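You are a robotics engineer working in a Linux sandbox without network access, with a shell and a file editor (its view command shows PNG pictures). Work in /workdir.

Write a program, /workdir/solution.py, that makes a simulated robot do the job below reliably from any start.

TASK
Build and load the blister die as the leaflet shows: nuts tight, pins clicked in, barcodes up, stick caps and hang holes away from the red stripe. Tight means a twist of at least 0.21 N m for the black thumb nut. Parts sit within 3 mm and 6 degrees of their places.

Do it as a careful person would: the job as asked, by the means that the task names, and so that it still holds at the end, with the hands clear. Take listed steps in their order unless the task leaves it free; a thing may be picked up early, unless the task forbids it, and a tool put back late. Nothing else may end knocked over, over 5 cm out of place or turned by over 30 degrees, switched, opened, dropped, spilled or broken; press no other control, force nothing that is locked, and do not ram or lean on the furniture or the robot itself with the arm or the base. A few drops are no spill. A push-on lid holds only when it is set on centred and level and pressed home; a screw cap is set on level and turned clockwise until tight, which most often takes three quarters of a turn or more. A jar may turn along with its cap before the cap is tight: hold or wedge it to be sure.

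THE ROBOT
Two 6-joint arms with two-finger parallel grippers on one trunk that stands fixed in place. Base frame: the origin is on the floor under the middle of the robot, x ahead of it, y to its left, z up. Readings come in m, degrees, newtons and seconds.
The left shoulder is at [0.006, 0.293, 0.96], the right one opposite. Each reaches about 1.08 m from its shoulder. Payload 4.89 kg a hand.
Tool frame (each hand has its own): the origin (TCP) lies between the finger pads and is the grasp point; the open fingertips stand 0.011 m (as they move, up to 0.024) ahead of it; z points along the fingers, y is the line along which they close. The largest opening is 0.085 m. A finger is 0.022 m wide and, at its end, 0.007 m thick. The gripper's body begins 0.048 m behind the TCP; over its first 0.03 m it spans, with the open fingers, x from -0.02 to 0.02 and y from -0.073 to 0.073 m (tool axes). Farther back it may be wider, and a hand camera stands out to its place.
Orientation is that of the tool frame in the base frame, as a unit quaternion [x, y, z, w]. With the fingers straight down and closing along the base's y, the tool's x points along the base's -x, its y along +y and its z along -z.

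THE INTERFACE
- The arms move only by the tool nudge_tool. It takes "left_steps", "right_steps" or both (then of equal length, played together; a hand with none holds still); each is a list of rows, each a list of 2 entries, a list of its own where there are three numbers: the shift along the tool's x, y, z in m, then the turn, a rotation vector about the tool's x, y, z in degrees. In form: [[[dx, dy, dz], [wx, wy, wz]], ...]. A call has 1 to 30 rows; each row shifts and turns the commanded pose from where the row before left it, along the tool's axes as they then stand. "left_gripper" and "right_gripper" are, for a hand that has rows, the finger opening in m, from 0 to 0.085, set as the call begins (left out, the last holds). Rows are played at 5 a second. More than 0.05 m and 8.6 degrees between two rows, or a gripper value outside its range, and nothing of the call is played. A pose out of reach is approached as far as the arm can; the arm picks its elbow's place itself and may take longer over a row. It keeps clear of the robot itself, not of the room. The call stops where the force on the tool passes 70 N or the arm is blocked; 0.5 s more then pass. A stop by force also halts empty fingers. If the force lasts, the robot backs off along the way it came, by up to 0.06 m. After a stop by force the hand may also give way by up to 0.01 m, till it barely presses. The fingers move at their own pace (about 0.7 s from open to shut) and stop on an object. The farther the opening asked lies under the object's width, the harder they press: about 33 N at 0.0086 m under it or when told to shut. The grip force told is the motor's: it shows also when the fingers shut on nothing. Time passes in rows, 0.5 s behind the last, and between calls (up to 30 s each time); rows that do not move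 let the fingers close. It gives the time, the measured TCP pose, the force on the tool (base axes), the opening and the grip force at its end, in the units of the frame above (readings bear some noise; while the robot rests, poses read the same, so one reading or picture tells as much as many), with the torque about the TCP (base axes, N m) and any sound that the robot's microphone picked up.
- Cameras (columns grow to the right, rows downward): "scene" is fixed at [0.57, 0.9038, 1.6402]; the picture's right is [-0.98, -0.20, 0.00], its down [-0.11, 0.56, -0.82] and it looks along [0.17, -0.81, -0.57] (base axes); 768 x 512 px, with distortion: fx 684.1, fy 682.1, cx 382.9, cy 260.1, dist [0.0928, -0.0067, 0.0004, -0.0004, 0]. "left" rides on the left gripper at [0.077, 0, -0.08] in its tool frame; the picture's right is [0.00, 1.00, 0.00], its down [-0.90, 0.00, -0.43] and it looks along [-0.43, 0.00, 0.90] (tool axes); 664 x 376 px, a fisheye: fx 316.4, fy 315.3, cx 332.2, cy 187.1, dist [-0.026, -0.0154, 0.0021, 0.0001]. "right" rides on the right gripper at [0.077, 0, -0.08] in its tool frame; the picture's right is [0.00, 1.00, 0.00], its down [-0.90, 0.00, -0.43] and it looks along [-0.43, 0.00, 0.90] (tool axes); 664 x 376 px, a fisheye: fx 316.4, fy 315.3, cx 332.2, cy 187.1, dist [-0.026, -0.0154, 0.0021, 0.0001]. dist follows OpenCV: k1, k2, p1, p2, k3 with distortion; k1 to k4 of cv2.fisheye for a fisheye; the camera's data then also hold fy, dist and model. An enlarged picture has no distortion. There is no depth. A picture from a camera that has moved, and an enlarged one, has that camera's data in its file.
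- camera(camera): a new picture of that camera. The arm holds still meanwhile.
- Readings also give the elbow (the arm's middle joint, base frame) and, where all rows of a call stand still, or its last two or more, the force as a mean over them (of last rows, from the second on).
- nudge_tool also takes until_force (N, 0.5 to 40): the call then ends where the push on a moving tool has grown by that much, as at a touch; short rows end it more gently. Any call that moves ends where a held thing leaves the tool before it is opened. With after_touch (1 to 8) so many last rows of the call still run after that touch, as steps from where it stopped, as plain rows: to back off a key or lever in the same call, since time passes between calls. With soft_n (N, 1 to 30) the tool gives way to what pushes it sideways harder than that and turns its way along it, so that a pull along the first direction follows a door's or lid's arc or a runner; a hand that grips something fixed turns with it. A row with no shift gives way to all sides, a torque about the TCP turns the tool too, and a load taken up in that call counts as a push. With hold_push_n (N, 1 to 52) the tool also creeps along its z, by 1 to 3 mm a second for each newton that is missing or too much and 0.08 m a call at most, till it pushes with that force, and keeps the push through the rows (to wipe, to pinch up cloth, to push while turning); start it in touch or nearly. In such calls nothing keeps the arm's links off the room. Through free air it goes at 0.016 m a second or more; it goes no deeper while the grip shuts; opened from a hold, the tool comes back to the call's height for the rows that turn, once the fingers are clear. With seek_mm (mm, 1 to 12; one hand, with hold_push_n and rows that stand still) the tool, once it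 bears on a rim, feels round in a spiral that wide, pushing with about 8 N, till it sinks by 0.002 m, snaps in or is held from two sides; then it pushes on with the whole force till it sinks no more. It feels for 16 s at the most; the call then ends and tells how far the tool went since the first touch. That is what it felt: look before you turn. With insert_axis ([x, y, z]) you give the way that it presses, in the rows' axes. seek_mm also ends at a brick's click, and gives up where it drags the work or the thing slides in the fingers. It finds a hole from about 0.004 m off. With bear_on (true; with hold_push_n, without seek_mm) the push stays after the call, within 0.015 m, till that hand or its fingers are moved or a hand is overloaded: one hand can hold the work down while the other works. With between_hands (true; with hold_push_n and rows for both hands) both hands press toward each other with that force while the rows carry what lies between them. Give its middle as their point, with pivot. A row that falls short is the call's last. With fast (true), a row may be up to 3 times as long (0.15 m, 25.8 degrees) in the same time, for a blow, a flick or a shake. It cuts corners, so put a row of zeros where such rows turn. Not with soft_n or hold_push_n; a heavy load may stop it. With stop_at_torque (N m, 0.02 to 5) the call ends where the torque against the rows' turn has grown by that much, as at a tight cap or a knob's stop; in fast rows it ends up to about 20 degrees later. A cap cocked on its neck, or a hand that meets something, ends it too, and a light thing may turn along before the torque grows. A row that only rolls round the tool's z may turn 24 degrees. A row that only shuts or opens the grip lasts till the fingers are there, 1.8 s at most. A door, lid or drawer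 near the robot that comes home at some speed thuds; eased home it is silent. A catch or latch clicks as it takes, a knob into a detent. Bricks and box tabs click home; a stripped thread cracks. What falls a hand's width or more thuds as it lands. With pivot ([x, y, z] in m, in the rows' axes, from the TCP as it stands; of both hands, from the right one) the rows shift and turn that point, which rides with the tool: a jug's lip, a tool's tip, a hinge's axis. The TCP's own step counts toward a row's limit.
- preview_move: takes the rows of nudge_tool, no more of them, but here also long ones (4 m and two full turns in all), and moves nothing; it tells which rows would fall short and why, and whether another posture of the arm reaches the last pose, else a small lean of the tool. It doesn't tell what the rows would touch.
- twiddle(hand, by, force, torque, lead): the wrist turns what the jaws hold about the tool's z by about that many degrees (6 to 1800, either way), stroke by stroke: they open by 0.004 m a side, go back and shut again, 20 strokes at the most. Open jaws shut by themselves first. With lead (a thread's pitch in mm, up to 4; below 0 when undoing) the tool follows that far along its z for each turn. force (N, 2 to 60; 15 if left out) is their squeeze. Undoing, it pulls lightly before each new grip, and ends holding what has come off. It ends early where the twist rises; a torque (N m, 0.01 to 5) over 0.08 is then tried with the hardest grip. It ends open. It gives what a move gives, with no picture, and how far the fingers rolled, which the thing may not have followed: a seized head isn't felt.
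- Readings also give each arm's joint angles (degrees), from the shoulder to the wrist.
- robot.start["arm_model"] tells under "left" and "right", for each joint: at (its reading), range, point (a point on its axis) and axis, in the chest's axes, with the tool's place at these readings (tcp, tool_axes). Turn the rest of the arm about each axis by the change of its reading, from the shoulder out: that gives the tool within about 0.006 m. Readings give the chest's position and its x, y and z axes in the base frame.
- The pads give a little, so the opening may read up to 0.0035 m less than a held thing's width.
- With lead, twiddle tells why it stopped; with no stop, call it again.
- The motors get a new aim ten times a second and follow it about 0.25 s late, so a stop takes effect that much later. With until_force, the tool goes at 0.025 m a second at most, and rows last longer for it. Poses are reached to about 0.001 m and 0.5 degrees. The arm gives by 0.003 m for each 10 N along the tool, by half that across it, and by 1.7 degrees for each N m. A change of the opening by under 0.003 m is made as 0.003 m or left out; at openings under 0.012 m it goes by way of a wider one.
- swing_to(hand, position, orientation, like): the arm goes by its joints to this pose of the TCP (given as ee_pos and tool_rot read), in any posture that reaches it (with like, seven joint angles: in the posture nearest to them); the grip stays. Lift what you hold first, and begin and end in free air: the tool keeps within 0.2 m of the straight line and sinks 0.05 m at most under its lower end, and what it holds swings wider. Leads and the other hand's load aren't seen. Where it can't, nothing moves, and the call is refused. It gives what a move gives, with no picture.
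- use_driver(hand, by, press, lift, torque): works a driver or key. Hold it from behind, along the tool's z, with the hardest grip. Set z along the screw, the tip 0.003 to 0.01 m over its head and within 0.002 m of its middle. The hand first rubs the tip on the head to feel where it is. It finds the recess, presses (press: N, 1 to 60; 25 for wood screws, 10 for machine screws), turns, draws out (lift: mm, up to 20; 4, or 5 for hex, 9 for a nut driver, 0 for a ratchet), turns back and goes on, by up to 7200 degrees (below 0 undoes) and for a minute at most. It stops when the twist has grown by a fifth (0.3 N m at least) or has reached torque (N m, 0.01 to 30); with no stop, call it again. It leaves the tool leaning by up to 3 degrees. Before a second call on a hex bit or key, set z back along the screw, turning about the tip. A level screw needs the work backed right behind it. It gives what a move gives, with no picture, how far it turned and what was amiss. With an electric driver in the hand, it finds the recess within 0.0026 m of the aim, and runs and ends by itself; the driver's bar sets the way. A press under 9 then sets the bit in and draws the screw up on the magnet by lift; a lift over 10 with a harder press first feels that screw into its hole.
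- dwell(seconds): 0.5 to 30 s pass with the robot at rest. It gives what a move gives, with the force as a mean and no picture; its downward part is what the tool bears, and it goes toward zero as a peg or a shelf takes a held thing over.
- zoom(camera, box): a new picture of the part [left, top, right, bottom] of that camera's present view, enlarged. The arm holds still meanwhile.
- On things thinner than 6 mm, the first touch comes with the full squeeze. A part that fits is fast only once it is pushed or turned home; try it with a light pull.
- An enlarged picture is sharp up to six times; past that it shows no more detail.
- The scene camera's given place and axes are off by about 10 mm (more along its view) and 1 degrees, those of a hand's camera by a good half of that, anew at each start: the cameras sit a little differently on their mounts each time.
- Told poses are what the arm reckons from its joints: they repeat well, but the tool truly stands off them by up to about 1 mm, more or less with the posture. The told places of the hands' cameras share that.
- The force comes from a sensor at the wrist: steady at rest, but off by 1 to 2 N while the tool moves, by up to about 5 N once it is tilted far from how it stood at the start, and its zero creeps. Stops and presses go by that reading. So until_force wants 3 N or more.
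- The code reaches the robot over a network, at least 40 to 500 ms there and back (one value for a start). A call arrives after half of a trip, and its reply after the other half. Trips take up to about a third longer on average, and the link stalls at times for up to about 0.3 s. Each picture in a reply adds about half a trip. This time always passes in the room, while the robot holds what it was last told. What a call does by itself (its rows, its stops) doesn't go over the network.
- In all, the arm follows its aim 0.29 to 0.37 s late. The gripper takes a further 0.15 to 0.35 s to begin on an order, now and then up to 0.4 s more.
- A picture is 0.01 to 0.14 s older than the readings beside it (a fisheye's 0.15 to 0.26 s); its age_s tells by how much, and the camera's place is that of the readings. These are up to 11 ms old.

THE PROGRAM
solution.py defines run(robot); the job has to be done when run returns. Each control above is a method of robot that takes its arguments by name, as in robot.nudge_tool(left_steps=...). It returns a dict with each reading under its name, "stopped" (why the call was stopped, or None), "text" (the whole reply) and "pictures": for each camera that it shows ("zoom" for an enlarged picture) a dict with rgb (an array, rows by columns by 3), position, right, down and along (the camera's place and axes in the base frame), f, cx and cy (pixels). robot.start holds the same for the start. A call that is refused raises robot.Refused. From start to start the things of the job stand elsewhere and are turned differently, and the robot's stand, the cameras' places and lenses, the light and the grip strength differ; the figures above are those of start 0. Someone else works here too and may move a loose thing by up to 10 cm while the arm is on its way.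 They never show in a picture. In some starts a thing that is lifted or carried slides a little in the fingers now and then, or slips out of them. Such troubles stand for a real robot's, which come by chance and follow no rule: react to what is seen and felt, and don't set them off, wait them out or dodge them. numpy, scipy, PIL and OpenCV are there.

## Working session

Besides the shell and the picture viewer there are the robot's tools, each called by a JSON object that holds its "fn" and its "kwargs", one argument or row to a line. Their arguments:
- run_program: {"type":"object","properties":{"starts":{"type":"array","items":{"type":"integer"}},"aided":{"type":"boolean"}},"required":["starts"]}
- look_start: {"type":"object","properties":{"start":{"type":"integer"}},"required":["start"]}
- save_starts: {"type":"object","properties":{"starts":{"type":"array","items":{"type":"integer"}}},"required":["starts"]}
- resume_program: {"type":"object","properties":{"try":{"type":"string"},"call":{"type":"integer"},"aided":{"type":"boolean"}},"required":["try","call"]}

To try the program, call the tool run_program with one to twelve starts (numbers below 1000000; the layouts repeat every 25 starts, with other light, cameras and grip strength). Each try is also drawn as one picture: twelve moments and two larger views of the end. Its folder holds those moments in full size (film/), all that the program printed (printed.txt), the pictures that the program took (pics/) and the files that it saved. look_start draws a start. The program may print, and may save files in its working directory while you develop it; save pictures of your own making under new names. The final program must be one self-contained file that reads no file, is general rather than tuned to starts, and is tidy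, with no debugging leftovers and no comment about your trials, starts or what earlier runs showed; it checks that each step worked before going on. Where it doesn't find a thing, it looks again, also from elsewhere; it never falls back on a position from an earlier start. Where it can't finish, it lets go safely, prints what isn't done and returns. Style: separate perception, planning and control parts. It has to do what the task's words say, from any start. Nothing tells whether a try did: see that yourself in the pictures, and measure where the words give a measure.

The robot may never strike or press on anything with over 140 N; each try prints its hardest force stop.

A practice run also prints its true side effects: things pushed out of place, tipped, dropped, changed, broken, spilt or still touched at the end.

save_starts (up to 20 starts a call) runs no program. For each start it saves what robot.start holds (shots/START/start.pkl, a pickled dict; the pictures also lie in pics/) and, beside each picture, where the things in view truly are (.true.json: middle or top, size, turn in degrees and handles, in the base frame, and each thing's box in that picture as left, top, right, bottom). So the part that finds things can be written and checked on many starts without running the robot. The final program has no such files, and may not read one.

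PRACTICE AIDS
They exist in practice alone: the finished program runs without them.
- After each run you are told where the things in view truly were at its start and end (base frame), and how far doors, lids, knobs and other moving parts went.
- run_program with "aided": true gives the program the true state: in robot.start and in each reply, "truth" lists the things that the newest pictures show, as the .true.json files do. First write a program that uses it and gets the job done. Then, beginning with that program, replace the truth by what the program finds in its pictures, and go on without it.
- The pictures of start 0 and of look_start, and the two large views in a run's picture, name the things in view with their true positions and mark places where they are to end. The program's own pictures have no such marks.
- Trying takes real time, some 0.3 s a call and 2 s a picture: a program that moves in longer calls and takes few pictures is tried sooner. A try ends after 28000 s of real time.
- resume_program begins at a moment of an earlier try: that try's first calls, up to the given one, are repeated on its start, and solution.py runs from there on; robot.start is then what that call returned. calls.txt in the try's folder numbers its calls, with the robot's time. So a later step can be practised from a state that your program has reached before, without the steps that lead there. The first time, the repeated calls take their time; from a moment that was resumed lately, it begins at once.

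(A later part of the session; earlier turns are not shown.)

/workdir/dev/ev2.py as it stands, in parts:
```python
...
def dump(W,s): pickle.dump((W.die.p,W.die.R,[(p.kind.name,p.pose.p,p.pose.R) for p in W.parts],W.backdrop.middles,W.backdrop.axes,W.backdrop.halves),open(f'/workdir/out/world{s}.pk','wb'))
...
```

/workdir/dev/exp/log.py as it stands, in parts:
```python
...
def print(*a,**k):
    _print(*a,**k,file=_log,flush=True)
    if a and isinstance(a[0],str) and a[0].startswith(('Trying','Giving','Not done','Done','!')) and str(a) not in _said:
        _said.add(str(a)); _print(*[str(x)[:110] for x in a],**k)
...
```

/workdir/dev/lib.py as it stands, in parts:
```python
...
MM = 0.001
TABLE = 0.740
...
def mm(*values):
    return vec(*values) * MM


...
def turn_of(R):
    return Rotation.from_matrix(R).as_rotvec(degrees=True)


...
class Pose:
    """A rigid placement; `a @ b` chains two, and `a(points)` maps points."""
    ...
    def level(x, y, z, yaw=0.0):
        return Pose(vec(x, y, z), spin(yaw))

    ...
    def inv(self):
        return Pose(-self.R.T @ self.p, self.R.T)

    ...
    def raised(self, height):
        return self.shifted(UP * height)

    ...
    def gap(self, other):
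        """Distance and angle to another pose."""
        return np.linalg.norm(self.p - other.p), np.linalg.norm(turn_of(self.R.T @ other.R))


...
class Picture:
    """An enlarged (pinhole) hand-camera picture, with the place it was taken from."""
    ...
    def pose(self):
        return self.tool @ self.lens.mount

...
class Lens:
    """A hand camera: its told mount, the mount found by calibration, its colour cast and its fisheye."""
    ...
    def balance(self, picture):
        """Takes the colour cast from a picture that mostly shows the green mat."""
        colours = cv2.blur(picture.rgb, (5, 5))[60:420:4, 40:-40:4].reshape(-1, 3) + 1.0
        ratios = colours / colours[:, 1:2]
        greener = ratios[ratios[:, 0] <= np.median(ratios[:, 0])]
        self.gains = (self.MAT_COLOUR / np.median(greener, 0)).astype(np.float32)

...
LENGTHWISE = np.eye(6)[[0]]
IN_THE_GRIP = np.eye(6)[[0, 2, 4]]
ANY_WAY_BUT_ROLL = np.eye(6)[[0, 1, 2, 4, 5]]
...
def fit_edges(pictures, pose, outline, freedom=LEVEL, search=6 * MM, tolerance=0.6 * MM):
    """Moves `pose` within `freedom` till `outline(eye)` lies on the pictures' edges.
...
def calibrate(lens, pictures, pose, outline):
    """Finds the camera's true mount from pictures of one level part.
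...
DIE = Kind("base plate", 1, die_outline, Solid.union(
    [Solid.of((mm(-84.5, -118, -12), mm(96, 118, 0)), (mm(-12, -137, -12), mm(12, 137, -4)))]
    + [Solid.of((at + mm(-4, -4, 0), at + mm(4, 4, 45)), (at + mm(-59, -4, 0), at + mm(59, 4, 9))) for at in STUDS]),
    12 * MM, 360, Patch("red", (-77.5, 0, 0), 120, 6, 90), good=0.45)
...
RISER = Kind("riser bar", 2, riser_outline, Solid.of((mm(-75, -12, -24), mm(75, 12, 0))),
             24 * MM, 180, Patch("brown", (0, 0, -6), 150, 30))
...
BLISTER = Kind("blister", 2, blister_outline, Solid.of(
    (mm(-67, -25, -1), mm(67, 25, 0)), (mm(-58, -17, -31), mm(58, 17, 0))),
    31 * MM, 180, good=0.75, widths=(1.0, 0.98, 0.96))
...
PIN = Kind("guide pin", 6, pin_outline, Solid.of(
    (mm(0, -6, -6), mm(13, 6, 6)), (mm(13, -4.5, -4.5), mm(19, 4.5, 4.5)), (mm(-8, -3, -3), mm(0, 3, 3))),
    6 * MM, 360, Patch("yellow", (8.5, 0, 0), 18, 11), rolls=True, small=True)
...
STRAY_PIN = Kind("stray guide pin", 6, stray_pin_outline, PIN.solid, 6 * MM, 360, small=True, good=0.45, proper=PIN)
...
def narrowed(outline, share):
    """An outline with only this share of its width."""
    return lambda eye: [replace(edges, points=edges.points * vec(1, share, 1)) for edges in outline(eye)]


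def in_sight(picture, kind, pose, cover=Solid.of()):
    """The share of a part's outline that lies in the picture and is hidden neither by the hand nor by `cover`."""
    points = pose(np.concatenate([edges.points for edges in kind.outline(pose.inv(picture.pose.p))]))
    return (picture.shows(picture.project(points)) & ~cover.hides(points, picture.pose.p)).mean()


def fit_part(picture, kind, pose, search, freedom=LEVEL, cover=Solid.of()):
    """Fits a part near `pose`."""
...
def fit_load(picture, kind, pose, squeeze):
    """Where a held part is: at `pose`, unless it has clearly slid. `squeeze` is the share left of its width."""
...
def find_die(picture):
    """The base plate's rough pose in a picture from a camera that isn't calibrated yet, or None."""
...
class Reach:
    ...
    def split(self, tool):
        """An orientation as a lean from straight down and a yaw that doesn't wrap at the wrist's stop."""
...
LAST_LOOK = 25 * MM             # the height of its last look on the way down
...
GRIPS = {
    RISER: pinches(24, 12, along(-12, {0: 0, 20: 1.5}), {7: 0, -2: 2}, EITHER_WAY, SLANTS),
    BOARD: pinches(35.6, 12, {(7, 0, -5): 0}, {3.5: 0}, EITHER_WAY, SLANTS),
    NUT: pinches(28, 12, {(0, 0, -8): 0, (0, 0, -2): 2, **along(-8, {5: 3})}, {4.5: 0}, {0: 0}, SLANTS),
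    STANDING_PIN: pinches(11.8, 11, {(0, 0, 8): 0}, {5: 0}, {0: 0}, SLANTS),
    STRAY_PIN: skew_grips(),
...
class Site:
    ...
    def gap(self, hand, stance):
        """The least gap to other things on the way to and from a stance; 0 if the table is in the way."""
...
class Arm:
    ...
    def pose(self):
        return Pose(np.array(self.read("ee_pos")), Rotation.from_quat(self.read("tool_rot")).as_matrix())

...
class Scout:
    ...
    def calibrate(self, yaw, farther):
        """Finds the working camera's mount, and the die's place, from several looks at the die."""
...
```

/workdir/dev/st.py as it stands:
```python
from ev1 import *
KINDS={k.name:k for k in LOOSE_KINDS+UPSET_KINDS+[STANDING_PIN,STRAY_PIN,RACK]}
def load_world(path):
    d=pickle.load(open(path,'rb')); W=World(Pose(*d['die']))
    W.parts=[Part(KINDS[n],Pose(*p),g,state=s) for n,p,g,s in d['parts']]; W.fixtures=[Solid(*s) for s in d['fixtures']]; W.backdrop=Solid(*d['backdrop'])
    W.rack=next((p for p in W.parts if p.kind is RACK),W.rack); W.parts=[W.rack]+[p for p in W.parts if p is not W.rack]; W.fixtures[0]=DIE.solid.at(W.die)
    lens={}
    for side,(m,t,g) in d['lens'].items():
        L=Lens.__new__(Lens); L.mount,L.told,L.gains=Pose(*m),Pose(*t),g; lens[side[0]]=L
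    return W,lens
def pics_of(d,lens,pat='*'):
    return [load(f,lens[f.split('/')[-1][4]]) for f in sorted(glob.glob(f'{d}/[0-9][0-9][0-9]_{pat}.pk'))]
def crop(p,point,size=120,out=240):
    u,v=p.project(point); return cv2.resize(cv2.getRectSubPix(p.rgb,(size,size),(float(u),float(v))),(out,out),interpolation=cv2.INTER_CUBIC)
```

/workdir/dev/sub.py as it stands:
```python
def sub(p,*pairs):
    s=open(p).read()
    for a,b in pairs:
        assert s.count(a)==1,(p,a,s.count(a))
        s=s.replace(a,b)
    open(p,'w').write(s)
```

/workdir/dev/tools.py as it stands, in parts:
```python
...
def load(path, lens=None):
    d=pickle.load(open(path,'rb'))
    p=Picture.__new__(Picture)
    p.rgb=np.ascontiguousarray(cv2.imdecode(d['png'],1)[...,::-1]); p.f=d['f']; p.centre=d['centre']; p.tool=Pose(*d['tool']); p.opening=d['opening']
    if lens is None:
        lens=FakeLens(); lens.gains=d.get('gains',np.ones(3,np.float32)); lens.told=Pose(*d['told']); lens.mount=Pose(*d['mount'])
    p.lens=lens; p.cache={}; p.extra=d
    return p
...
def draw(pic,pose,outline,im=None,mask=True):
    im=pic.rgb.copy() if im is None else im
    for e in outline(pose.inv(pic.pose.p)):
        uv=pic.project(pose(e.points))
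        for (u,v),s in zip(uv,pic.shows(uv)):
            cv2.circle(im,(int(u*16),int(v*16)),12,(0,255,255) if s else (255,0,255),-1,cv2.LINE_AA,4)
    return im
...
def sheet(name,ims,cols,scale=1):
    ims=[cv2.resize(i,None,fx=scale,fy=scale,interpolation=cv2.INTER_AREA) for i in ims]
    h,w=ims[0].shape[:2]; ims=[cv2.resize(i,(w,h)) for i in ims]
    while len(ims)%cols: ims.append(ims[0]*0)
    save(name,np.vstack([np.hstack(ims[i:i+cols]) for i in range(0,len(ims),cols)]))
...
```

```bash
cd /workdir/dev; cat > t33.py <<'EOF'
from st import *
import json, sys
def plain(run,start,side='right'):
    st=pickle.load(open(f'/workdir/shots/{start}/start.pkl','rb'))
    lens=Lens(st,side)
    fs=sorted(glob.glob(f'/workdir/runs/{run}/pics/*_zoom.png'), key=lambda s:int(s.split('/')[-1].split('_')[0]))
    def get(i,opening=0.085):
        d=json.load(open(fs[i][:-4]+'.json')); d['rgb']=cv2.imread(fs[i])[...,::-1].copy()
        return Picture(d,lens,opening)
    p=get(0); lens.balance(p); die=find_die(p)
    die,mis=calibrate(lens,[get(i) for i in range(1,8)],die,DIE.outline)
    print('die',die.p,die.yaw,mis,'mount shift',(lens.mount.p-lens.told.p)*1000)
    return lens,die,get
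if __name__=='__main__':
    lens,die,get=plain('038_start433',433)
    p=get(87,0.03)
    f=fit_part(p,RISER,Pose.level(0.677,0.189,TABLE+0.024,89),8*MM); print('on table',f.pose.p,f.pose.yaw,f.share, 'tool',p.tool.p)
    tool=p.tool.raised(-LAST_LOOK); held=tool.inv@f.pose; print('held',held.p*1000)
    ims=[]
    for i in (88,89,90):
        q=get(i,0.0235); pose=q.tool@held
        print(i,'tool',q.tool.p)
        s,sh=fit_edges([q],pose,RISER.outline,LENGTHWISE,5*MM); print('  slid',(s.p-pose.p)*1000,sh)
        for sag in (0,7,14):
            s,sh=fit_edges([q],pose.raised(-sag*MM),RISER.outline,IN_THE_GRIP,5*MM); print('  sag',sag,((s.p-pose.p)*1000).round(1),round(s.gap(pose)[1],1),round(sh,2))
        r=fit_load(q,RISER,pose,1.0); print('  ->',((r.p-pose.p)*1000).round(1))
        ims.append(draw(q,pose,RISER.outline))
    sheet('a.png',ims,3,0.8)
EOF
python3 t33.py
```

```text
die [ 0.8068 -0.2004  0.752 ] -0.35708390656381916 0.00025018407347109117 mount shift [-7.4091  5.8601  2.4907]
on table [0.6766 0.1939 0.764 ] 88.22597350073316 0.28 tool [0.6787 0.1887 0.8099]
held [-4.9928  2.1554 20.9444]
88 tool [0.68   0.1888 0.8097]
  slid [-0.1936 -5.1428  0.0064] 0.19480519480519481
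  sag 0 [-0.1 -2.7 -0.5] 10.2 0.28
  sag 7 [-0.3 -7.9  6. ] 5.4 0.35
  sag 14 [-0.  -0.4 -4.7] 22.6 0.28
  -> [0. 0. 0.]
89 tool [0.6797 0.189  0.8094]
  slid [-0.1952 -5.1746  0.0066] 0.16883116883116883
  sag 0 [-0.1 -2.8 -0.2] 10.2 0.26
  sag 7 [-0.3 -7.9  6.1] 5.3 0.33
  sag 14 [ 0.   0.4 -6.3] 19.8 0.27
  -> [0. 0. 0.]
90 tool [0.6794 0.1885 0.809 ]
  slid [-0.1961 -5.1647  0.0081] 0.16883116883116883
  sag 0 [-0.1 -2.7 -0.4] 10.6 0.27
  sag 7 [-0.4 -8.1  6.4] 5.1 0.36
  sag 14 [-0.1 -1.3 -3.5] 22.9 0.26
  -> [0. 0. 0.]
```

View /workdir/out/a.png

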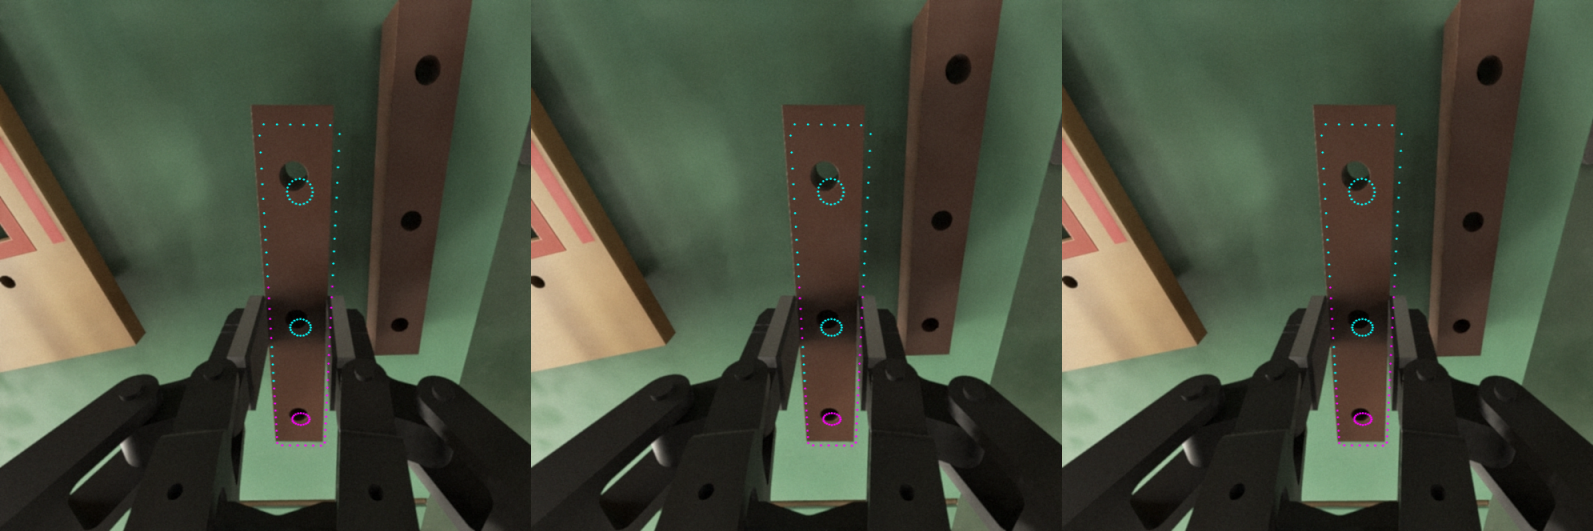

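```bash
cd /workdir/dev; sed -i 's/p=get(87,0.03)/p=get(84,0.03)/; s/for i in (88,89,90)/for i in (85,86,87)/' t33.py; python3 t33.py
```

```text
die [ 0.8068 -0.2004  0.752 ] -0.35708390656381916 0.00025018407347109117 mount shift [-7.4091  5.8601  2.4907]
on table [0.6784 0.1888 0.764 ] 88.68376657443213 1.0 tool [0.6799 0.1891 0.7939]
held [0.2633 1.4941 4.9223]
85 tool [ 0.8066 -0.3043  0.8469]
  slid [ 1.292  -0.0017  0.0073] 0.11764705882352941
  sag 0 [  0.3  -0.1 -15.4] 0.4 0.57
  sag 7 [  0.4  -0.1 -15.4] 0.6 0.56
  sag 14 [  0.4  -0.  -15.3] 0.7 0.52
  -> [0. 0. 0.]
86 tool [0.6798 0.1891 0.8109]
  slid [0.0284 1.0113 0.0119] 0.11764705882352941
  sag 0 [ -0.1   0.3 -14.2] 2.4 0.55
  sag 7 [ -0.    0.3 -14.2] 2.2 0.56
  sag 14 [  0.    0.3 -14.2] 2.1 0.59
  -> [0. 0. 0.]
87 tool [0.6787 0.1887 0.8099]
  slid [0.0203 1.0139 0.0119] 0.10294117647058823
  sag 0 [ -0.1   0.3 -14.2] 2.2 0.54
  sag 7 [ -0.    0.3 -14.2] 2.1 0.57
  sag 14 [  0.    0.3 -14.2] 2.0 0.57
  -> [0. 0. 0.]
```

View /workdir/out/a.png

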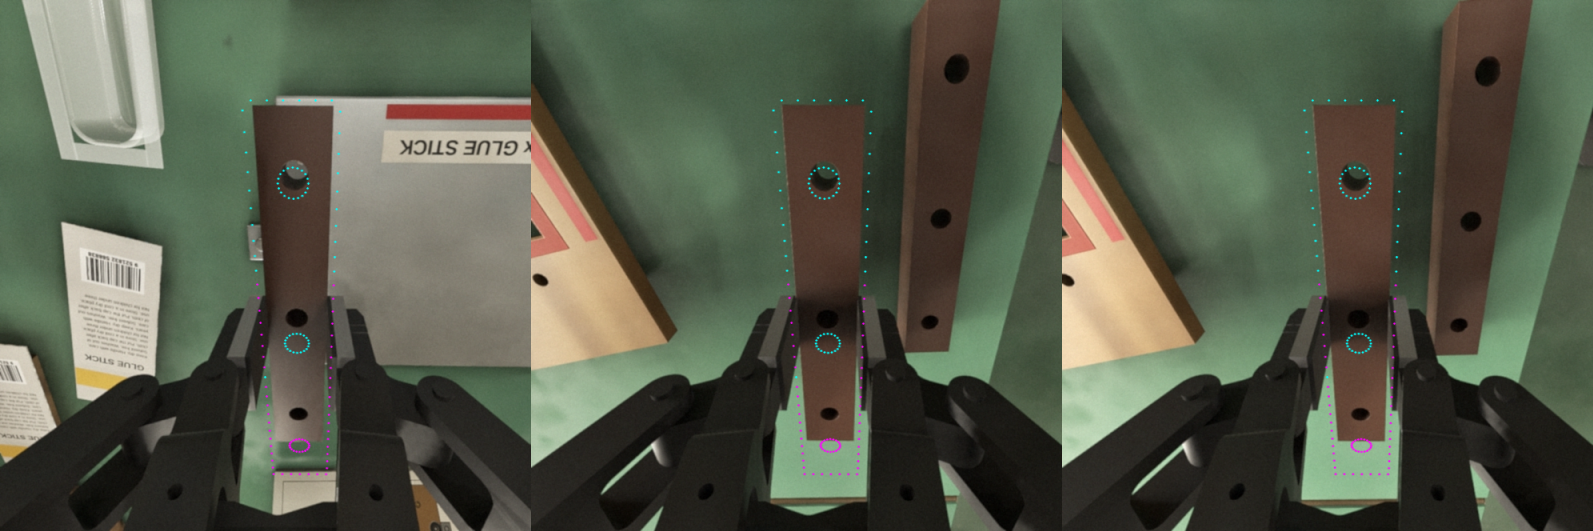

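```bash
cd /workdir/dev; cat > t34.py <<'EOF'
from t33 import *
lens,die,get=plain('038_start433',433)
g=[g for g in GRIPS[RISER]]
for q in [get(85,0.0235),get(86,0.0235),get(87,0.0235)]:
  held=min((x.tool.inv for x in g), key=lambda h: np.linalg.norm(h.p-mm(0.26,0,4.9))+h.gap(g[0].tool.inv)[1]*1e-3)
  pose=q.tool@held; print('held',held.p*1000)
  for name,fr in (('grip',IN_THE_GRIP),('any',ANY_WAY_BUT_ROLL),('xyz+pitch',np.eye(6)[[0,1,2,4]]),('all',np.eye(6))):
    for sag in (0,7,14):
        s,sh=fit_edges([q],pose.raised(-sag*MM),RISER.outline,fr,5*MM); d=pose.inv@s
        print('  ',name,sag,(d.p*1000).round(1),turn_of(d.R).round(1),round(sh,2))
EOF
python3 t34.py
```

```text
die [ 0.8068 -0.2004  0.752 ] -0.35708390656381916 0.00025018407347109117 mount shift [-7.4091  5.8601  2.4907]
held [0.     0.     4.9062]
   grip 0 [ -0.    0.  -15.7] [-0.  -1.3  0. ] 0.41
   grip 7 [  0.    0.1 -15.8] [ 0.  -0.9  0. ] 0.45
   grip 14 [  0.1   0.1 -15.8] [ 0.  -0.6  0. ] 0.54
   any 0 [  0.8   0.7 -16.7] [ 0.  -2.9 -0.1] 0.83
   any 7 [  0.8   0.7 -16.7] [-0.  -2.9 -0.1] 0.83
   any 14 [  0.8   0.7 -16.7] [-0.  -2.9 -0.1] 0.83
   xyz+pitch 0 [  0.7   0.8 -16.6] [ 0.  -3.1  0. ] 0.83
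   xyz+pitch 7 [  0.7   0.8 -16.6] [ 0.  -3.1  0. ] 0.83
   xyz+pitch 14 [  0.7   0.8 -16.6] [ 0.  -3.1  0. ] 0.83
   all 0 [  0.1   0.8 -15.7] [ 2.6 -0.5 -0.5] 0.88
   all 7 [  0.1   0.8 -15.7] [ 2.6 -0.5 -0.5] 0.88
   all 14 [  0.1   0.8 -15.7] [ 2.6 -0.5 -0.5] 0.88
held [0.     0.     4.9062]
   grip 0 [-1.7 -0.  -5.2] [ -0.  -10.7  -0. ] 0.31
   grip 7 [  0.8  -0.  -16. ] [-0.  -4.4 -0. ] 0.57
   grip 14 [  0.8  -0.  -16. ] [-0.  -4.5 -0. ] 0.57
   any 0 [ -0.1   1.2 -13.5] [-0.  -1.4  0.2] 0.79
   any 7 [ -0.1   0.8 -14.7] [-0.  -0.2 -0.2] 0.95
   any 14 [ -0.1   0.8 -14.7] [-0.  -0.2 -0.2] 0.95
   xyz+pitch 0 [ -0.1   0.9 -14.6] [-0.  -0.3  0. ] 0.96
   xyz+pitch 7 [ -0.1   0.9 -14.7] [-0.  -0.1  0. ] 0.96
   xyz+pitch 14 [ -0.1   0.9 -14.7] [-0.  -0.1  0. ] 0.97
   all 0 [ -0.1   0.8 -14.7] [ 5.   0.8 -0.2] 0.78
   all 7 [ -0.1   0.8 -14.7] [ 4.4  0.9 -0.2] 0.79
   all 14 [ -0.1   0.8 -14.7] [ 4.4  0.9 -0.3] 0.79
held [0.     0.     4.9062]
   grip 0 [-1.5  0.  -6.4] [  0. -10.   0.] 0.29
   grip 7 [ -0.1  -0.  -14.9] [ 0.  -5.3  0. ] 0.47
   grip 14 [ -0.  -0. -15.] [ 0.  -5.4  0. ] 0.51
   any 0 [-0.6  1.3 -8. ] [ 0.  -6.   0.3] 0.71
   any 7 [ -0.1   0.8 -14.7] [-0.  -0.2 -0.2] 0.96
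   any 14 [ -0.1   0.8 -14.7] [-0.  -0.2 -0.2] 0.96
   xyz+pitch 0 [ -0.2   1.  -12.6] [ 0.  -2.2  0. ] 0.78
   xyz+pitch 7 [ -0.1   0.9 -14.7] [ 0.  -0.2  0. ] 0.97
   xyz+pitch 14 [ -0.1   0.9 -14.7] [ 0.  -0.1 -0. ] 0.97
   all 0 [-0.4  1.9 -8.7] [ 5.6 -4.9  1.1] 0.6
   all 7 [ -0.1   0.8 -14.7] [ 3.5  0.3 -0.1] 0.79
   all 14 [ -0.1   0.8 -14.7] [ 3.5  0.3 -0.1] 0.79
```

```bash
cd /workdir/dev; PYTHONPATH=. python3 - <<'EOF'
from sub import sub
sub('t33.py',("    print('die',die.p","    far=[p for p in (get(i) for i in range(8,14)) if in_sight(p,DIE,die)>0.5]\n    die,mis=calibrate(lens,[get(i) for i in range(1,8)]+far,die,DIE.outline)\n    print(len(far),'die',die.p"))
EOF
sed -i "s/('grip',IN_THE_GRIP),/('grip',IN_THE_GRIP),('xyz',np.eye(6)[[0,1,2]]),/; s/,('all',np.eye(6))//; s/('any',ANY_WAY_BUT_ROLL),//" t34.py; python3 t33.py | head -3; python3 t34.py; cat exp/dbg.py | head -80; ls ../runs/035_start300/*.pk | sed 's/.*\///; s/^[0-9]*_//' | sort | uniq -c
```

```text
3 die [ 0.8068 -0.2003  0.752 ] -0.14051813059966659 0.0008404125259416608 mount shift [-7.1711  5.4915  2.4068]
on table [0.6786 0.1887 0.764 ] 88.8576197112516 1.0 tool [0.6799 0.1891 0.7939]
held [0.3784 1.3451 4.9236]
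3 die [ 0.8068 -0.2003  0.752 ] -0.14051813059966659 0.0008404125259416608 mount shift [-7.1711  5.4915  2.4068]
held [0.     0.     4.9062]
   grip 0 [ -0.1  -0.  -15.6] [-0.  -0.4 -0. ] 0.59
   grip 7 [ -0.1   0.1 -15.7] [-0.  -0.3 -0. ] 0.64
   grip 14 [ -0.1   0.1 -15.7] [ 0.  -0.3  0. ] 0.68
   xyz 0 [  0.    0.7 -15.7] [0. 0. 0.] 0.82
   xyz 7 [  0.    0.7 -15.7] [0. 0. 0.] 0.82
   xyz 14 [  0.    0.7 -15.7] [0. 0. 0.] 0.82
   xyz+pitch 0 [  0.7   0.6 -16.6] [ 0.  -2.9  0. ] 0.83
   xyz+pitch 7 [  0.7   0.6 -16.6] [ 0.  -2.9  0. ] 0.83
   xyz+pitch 14 [  0.7   0.6 -16.6] [ 0.  -2.9  0. ] 0.83
held [0.     0.     4.9062]
   grip 0 [-1.3  0.  -5.6] [-0.  -8.9  0. ] 0.44
   grip 7 [ -0.3  -0.  -14.4] [ 0.  -0.6  0. ] 0.51
   grip 14 [ -0.3  -0.  -14.4] [-0.  -0.7  0. ] 0.52
   xyz 0 [ -0.2   0.7 -14.6] [0. 0. 0.] 0.96
   xyz 7 [ -0.2   0.7 -14.6] [0. 0. 0.] 0.96
   xyz 14 [ -0.2   0.7 -14.6] [0. 0. 0.] 0.96
   xyz+pitch 0 [-0.6  0.6 -8.6] [-0.  -5.3  0. ] 0.69
   xyz+pitch 7 [ -0.3   0.7 -14.5] [ 0.  -0.3 -0. ] 0.93
   xyz+pitch 14 [ -0.3   0.7 -14.5] [-0.  -0.3  0. ] 0.93
held [0.     0.     4.9062]
   grip 0 [-1.1  0.  -6.9] [ 0. -8.  0.] 0.5
   grip 7 [ -0.4  -0.  -14.3] [ 0.  -2.6  0. ] 0.6
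   grip 14 [ -0.4  -0.  -14.3] [ 0.  -2.6 -0. ] 0.57
   xyz 0 [ -0.2   0.7 -14.6] [0. 0. 0.] 0.96
   xyz 7 [ -0.2   0.7 -14.6] [0. 0. 0.] 0.95
   xyz 14 [ -0.2   0.7 -14.6] [0. 0. 0.] 0.95
   xyz+pitch 0 [ -0.3   0.7 -14.5] [ 0.  -0.4 -0. ] 0.97
   xyz+pitch 7 [ -0.3   0.7 -14.5] [ 0.  -0.3  0. ] 0.97
   xyz+pitch 14 [ -0.3   0.7 -14.5] [-0.  -0.3  0. ] 0.97

import pickle, time, glob
np.set_printoptions(precision=4, suppress=True, linewidth=200)
def keep(pic, name, **extra):
    ok, buf = cv2.imencode('.jpg', pic.rgb[..., ::-1], [cv2.IMWRITE_JPEG_QUALITY, 98, cv2.IMWRITE_JPEG_SAMPLING_FACTOR, cv2.IMWRITE_JPEG_SAMPLING_FACTOR_444])
    pickle.dump(dict(png=buf, f=pic.f, centre=pic.centre, tool=(pic.tool.p, pic.tool.R), told=(pic.lens.told.p, pic.lens.told.R), mount=(pic.lens.mount.p, pic.lens.mount.R), gains=pic.lens.gains, opening=pic.opening, **extra), open(name + '.pk', 'wb'))
    return pic
def extra_text(reply):
    return [l for l in reply['text'].split('\n') if l.strip() and not l.startswith(('time', 'left', 'right', 'chest', 'truth', 'stops so far'))]
def state(arm, tag='', ref=None):
    ref = ref or arm.aim
    d = (arm.pose.p - ref.p)*1000
    print(f"{tag} t={arm.reply['time']} d={d.round(1)} r={turn_of(arm.pose.R@ref.R.T).round(1)} w={arm.opening*1000:.1f} g={arm.read('finger_force')} F={arm.force} T={arm.read('ft_torque')}", extra_text(arm.reply) or '')
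KINDS={k.name:k for k in LOOSE_KINDS+UPSET_KINDS+[STANDING_PIN,STRAY_PIN,RACK]}
def now(b): return max(b.right.reply["time"],b.left.reply["time"])
def dump_state(b, name='state'):
    W=b.world; P=lambda p:(p.p,p.R); S=lambda s:(s.middles,s.axes,s.halves)
    d=dict(die=P(W.die), parts=[(p.kind.name,P(p.pose),p.grain,p.state) for p in W.parts], fixtures=[S(s) for s in W.fixtures], backdrop=S(W.backdrop), lost={k.name:v for k,v in W.lost.items()},
           lens={a.side:(P(a.lens.mount),P(a.lens.told),a.lens.gains) for a in (b.right,b.left)}, arm=b.arm.side, time=LAST_T[0] or now(b))
    pickle.dump(d,open(name+'.st','wb'))
LAST_T=[0]
def load_state(b, path):
    d=pickle.load(open(path,'rb')); W=b.world=World(Pose(*d['die']))
    W.parts=[Part(KINDS[n],Pose(*p),g,state=s) for n,p,g,s in d['parts']]; W.fixtures=[Solid(*s) for s in d['fixtures']]; W.backdrop=Solid(*d['backdrop'])
    W.rack=next((p for p in W.parts if p.kind is RACK),W.rack); W.parts=[W.rack]+[p for p in W.parts if p is not W.rack]; W.fixtures[0]=DIE.solid.at(W.die)
    W.lost={KINDS[k]:v for k,v in d.get('lost',{}).items()}
    for a in (b.right,b.left):
        m,t,g=d['lens'][a.side]; a.lens.mount,a.lens.told,a.lens.gains=Pose(*m),Pose(*t),g
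    b.arm=getattr(b,d['arm'])
_look=Arm.look; _n=[0]; TAG=['p']; EXTRA={}
def _logged_look(self, points=None):
    p=_look(self,points); _n[0]+=1
    keep(p, f'{_n[0]:03d}_{self.side[0]}_{TAG[0]}',**EXTRA); return p
Arm.look=_logged_look
_close=Bench.close_look
def _close_look(b,kind,pose):
    EXTRA.update(kind=kind.name,pose=(pose.p,pose.R))
    try: return _close(b,kind,pose)
    finally: EXTRA.clear()
Bench.close_look=_close_look
def find_state(robot):
    t=robot.start['time']; p=np.array(robot.start['right_ee_pos']); best=None
    for f in sorted(glob.glob('/workdir/runs/*/*.st'),reverse=True):
        d=pickle.load(open(f,'rb')); tt=d.get('time') or -9
        if abs(tt-t)<1.5 and (best is None or abs(tt-t)<best[0]-0.01): best=(abs(tt-t),f)
    print('! state',best); return best[1]
def begin(robot,path=None):
    if robot.start['time']<1:
        j=Job(robot); j.scout.survey(); j.bench.use(j.arm); return j
    then=robot.start; robot.start=pickle.load(open('/workdir/shots/0/start.pkl','rb')); j=Job(robot); robot.start=then
    for a in (j.bench.right,j.bench.left): a.reply=then; a.aim=a.pose
    load_state(j.bench,path or find_state(robot)); return j
def fmt(P): return f'{(P.p*1000).round(1)} {turn_of(P.R).round(1)}'
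     14 l_p.pk
    146 r_p.pk
```

```bash
cd /workdir/dev; cat > t35.py <<'EOF'
from st import *
import sys
rows=[]
XY,XYZ,XYZP=np.eye(6)[[0,1]],np.eye(6)[[0,1,2]],np.eye(6)[[0,1,2,4]]
for f in sorted(glob.glob(sys.argv[1])):
    d=pickle.load(open(f,'rb'))
    if d.get('kind') not in KINDS: continue
    kind=KINDS[d['kind']]; pose=Pose(*d['pose']); tool=Pose(*d['tool'])
    if kind not in GRIPS or kind is PIN or kind is STRAY_PIN: continue
    w=GRIPS[kind][0].width
    if d['opening']>w+2*MM or np.linalg.norm(pose.p-tool.p)>45*MM: continue
    p=load(f); sq=d['opening']/w if kind is BLISTER else 1.0
    o=narrowed(kind.outline,sq); sags=(0,) if kind.small else (0,7,14)
    def best(fr,sags): 
        s,sh=max((fit_edges([p],pose.raised(-g*MM),o,fr,5*MM) for g in sags),key=lambda t:t[1]); q=pose.inv@s
        return (*(q.p*1000),turn_of(q.R)[1],sh)
    rows.append((f,kind.name,[best(LENGTHWISE,(0,)),best(IN_THE_GRIP,sags),best(XY,(0,)),best(XYZ,sags),best(XYZP,sags)]))
pickle.dump(rows,open(sys.argv[2],'wb')); print(len(rows))
EOF
(timeout 400 python3 t35.py '/workdir/runs/03[45]_*/*.pk' /tmp/l1.pkl & timeout 400 python3 t35.py '/workdir/runs/03[12]_*/*.pk' /tmp/l2.pkl; wait); cat > t36.py <<'EOF'
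import pickle, numpy as np
np.set_printoptions(precision=2,suppress=True,linewidth=200)
rows=pickle.load(open('/tmp/l1.pkl','rb'))+pickle.load(open('/tmp/l2.pkl','rb'))
for k in sorted({r[1] for r in rows}):
    a=np.array([r[2] for r in rows if r[1]==k]); print(k,len(a))
    for i,n in enumerate(['x','xzp','xy','xyz','xyzp']):
        print('  %-5s'%n,'share pct5/25/50',np.percentile(a[:,i,4],[5,25,50]),'med',np.median(a[:,i,:4],0),'mad',1.48*np.median(abs(a[:,i,:4]-np.median(a[:,i,:4],0)),0))
EOF
python3 t36.py
```

```text
342
360
blister 76
  x     share pct5/25/50 [0.17 0.3  0.44] med [-0.03  0.    0.    0.  ] mad [0.71 0.   0.   0.  ]
  xzp   share pct5/25/50 [0.41 0.44 0.5 ] med [-0.01  0.    0.37  0.11] mad [0.93 0.   2.16 0.89]
  xy    share pct5/25/50 [0.44 0.56 0.65] med [-0.03  0.15  0.    0.  ] mad [0.71 0.76 0.   0.  ]
  xyz   share pct5/25/50 [0.63 0.65 0.67] med [0.05 0.05 0.06 0.  ] mad [0.67 0.64 1.26 0.  ]
  xyzp  share pct5/25/50 [0.63 0.65 0.67] med [0.09 0.1  0.22 0.03] mad [0.7  0.67 1.23 0.44]
card 74
  x     share pct5/25/50 [0.33 0.48 0.63] med [-0.09  0.    0.    0.  ] mad [0.74 0.   0.   0.  ]
  xzp   share pct5/25/50 [0.62 0.71 0.82] med [-0.17  0.    0.35 -0.2 ] mad [0.88 0.   1.63 0.97]
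  xy    share pct5/25/50 [0.43 0.69 0.82] med [-0.09 -0.05  0.    0.  ] mad [0.74 0.6  0.   0.  ]
  xyz   share pct5/25/50 [0.81 0.94 0.98] med [-0.04  0.02  0.18  0.  ] mad [0.82 0.66 1.02 0.  ]
  xyzp  share pct5/25/50 [0.85 0.94 0.99] med [-0.12  0.03  0.13 -0.19] mad [0.81 0.66 0.94 0.24]
flipped thumb nut 1
  x     share pct5/25/50 [0.96 0.96 0.96] med [-1.54  0.    0.    0.  ] mad [0. 0. 0. 0.]
  xzp   share pct5/25/50 [0.92 0.92 0.92] med [ 0.65  0.   -0.8  -1.74] mad [0. 0. 0. 0.]
  xy    share pct5/25/50 [0.88 0.88 0.88] med [-1.55 -0.19  0.    0.  ] mad [0. 0. 0. 0.]
  xyz   share pct5/25/50 [0.88 0.88 0.88] med [-1.63 -0.19  0.04  0.  ] mad [0. 0. 0. 0.]
  xyzp  share pct5/25/50 [0.96 0.96 0.96] med [ 2.3  -0.54 -1.41 -2.8 ] mad [0. 0. 0. 0.]
glue stick 76
  x     share pct5/25/50 [0.39 0.6  0.69] med [-0.32  0.    0.    0.  ] mad [2.27 0.   0.   0.  ]
  xzp   share pct5/25/50 [0.54 0.67 0.73] med [ 1.47  0.   -1.3   3.45] mad [5.3  0.   5.85 4.72]
  xy    share pct5/25/50 [0.59 0.71 0.75] med [-0.36  0.01  0.    0.  ] mad [2.04 0.81 0.   0.  ]
  xyz   share pct5/25/50 [0.67 0.75 0.79] med [-3.93 -0.39  3.49  0.  ] mad [6.48 1.02 5.28 0.  ]
  xyzp  share pct5/25/50 [0.65 0.75 0.79] med [-0.68 -0.31  1.03  4.35] mad [5.69 0.85 5.47 4.14]
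nest board 57
  x     share pct5/25/50 [0.54 0.7  0.86] med [-0.13  0.    0.    0.  ] mad [0.74 0.   0.   0.  ]
  xzp   share pct5/25/50 [0.7  0.91 0.97] med [ 0.13  0.   -0.59 -0.01] mad [0.99 0.   1.17 0.41]
  xy    share pct5/25/50 [0.55 0.79 0.93] med [-0.13 -0.14  0.    0.  ] mad [0.74 0.6  0.   0.  ]
  xyz   share pct5/25/50 [0.96 0.98 1.  ] med [ 0.14 -0.16 -0.42  0.  ] mad [0.94 0.46 1.29 0.  ]
  xyzp  share pct5/25/50 [0.95 0.99 1.  ] med [ 0.1  -0.18 -0.55  0.14] mad [0.94 0.48 1.31 0.23]
riser bar 80
  x     share pct5/25/50 [0.26 0.39 0.58] med [0.21 0.   0.   0.  ] mad [0.95 0.   0.   0.  ]
  xzp   share pct5/25/50 [0.38 0.55 0.7 ] med [ 0.19  0.   -0.57  0.03] mad [1.06 0.   1.38 0.77]
  xy    share pct5/25/50 [0.46 0.62 0.72] med [ 0.18 -0.02  0.    0.  ] mad [1.01 0.66 0.   0.  ]
  xyz   share pct5/25/50 [0.69 0.79 0.85] med [ 0.18 -0.03 -0.53  0.  ] mad [1.06 0.66 1.13 0.  ]
  xyzp  share pct5/25/50 [0.75 0.81 0.85] med [ 0.16 -0.03 -0.34 -0.11] mad [1.19 0.68 1.05 0.91]
standing guide pin 250
  x     share pct5/25/50 [0.4  0.71 0.88] med [-0.46  0.    0.    0.  ] mad [0.81 0.   0.   0.  ]
  xzp   share pct5/25/50 [0.46 0.76 0.94] med [-0.21  0.   -0.64  1.46] mad [2.03 0.   3.12 3.58]
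  xy    share pct5/25/50 [0.88 0.94 1.  ] med [-0.48  0.14  0.    0.  ] mad [0.76 0.75 0.   0.  ]
  xyz   share pct5/25/50 [0.87 0.94 1.  ] med [-0.68  0.13  0.38  0.  ] mad [0.71 0.76 1.15 0.  ]
  xyzp  share pct5/25/50 [0.   0.   0.94] med [ 0.    0.   -0.02  0.64] mad [0.45 0.4  0.52 0.94]
thumb nut 87
  x     share pct5/25/50 [0.3  0.44 0.67] med [0.18 0.   0.   0.  ] mad [1.12 0.   0.   0.  ]
  xzp   share pct5/25/50 [0.42 0.57 0.66] med [ 1.16  0.   -1.37 -2.03] mad [4.49 0.   4.88 3.74]
  xy    share pct5/25/50 [0.65 0.69 0.72] med [0.24 0.02 0.   0.  ] mad [1.03 0.76 0.   0.  ]
  xyz   share pct5/25/50 [0.64 0.69 0.71] med [-0.03  0.07  0.18  0.  ] mad [1.09 0.7  1.28 0.  ]
  xyzp  share pct5/25/50 [0.65 0.69 0.71] med [ 0.7   0.07 -0.69 -1.46] mad [0.84 0.68 1.06 2.12]
thumb nut on its rim 1
  x     share pct5/25/50 [0.69 0.69 0.69] med [1.76 0.   0.   0.  ] mad [0. 0. 0. 0.]
  xzp   share pct5/25/50 [0.58 0.58 0.58] med [ 3.11  0.   -0.57 -5.23] mad [0. 0. 0. 0.]
  xy    share pct5/25/50 [1. 1. 1.] med [1.82 1.   0.   0.  ] mad [0. 0. 0. 0.]
  xyz   share pct5/25/50 [1. 1. 1.] med [1.67 1.01 0.06 0.  ] mad [0. 0. 0. 0.]
  xyzp  share pct5/25/50 [1. 1. 1.] med [ 1.81  1.   -0.   -0.48] mad [0. 0. 0. 0.]
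```

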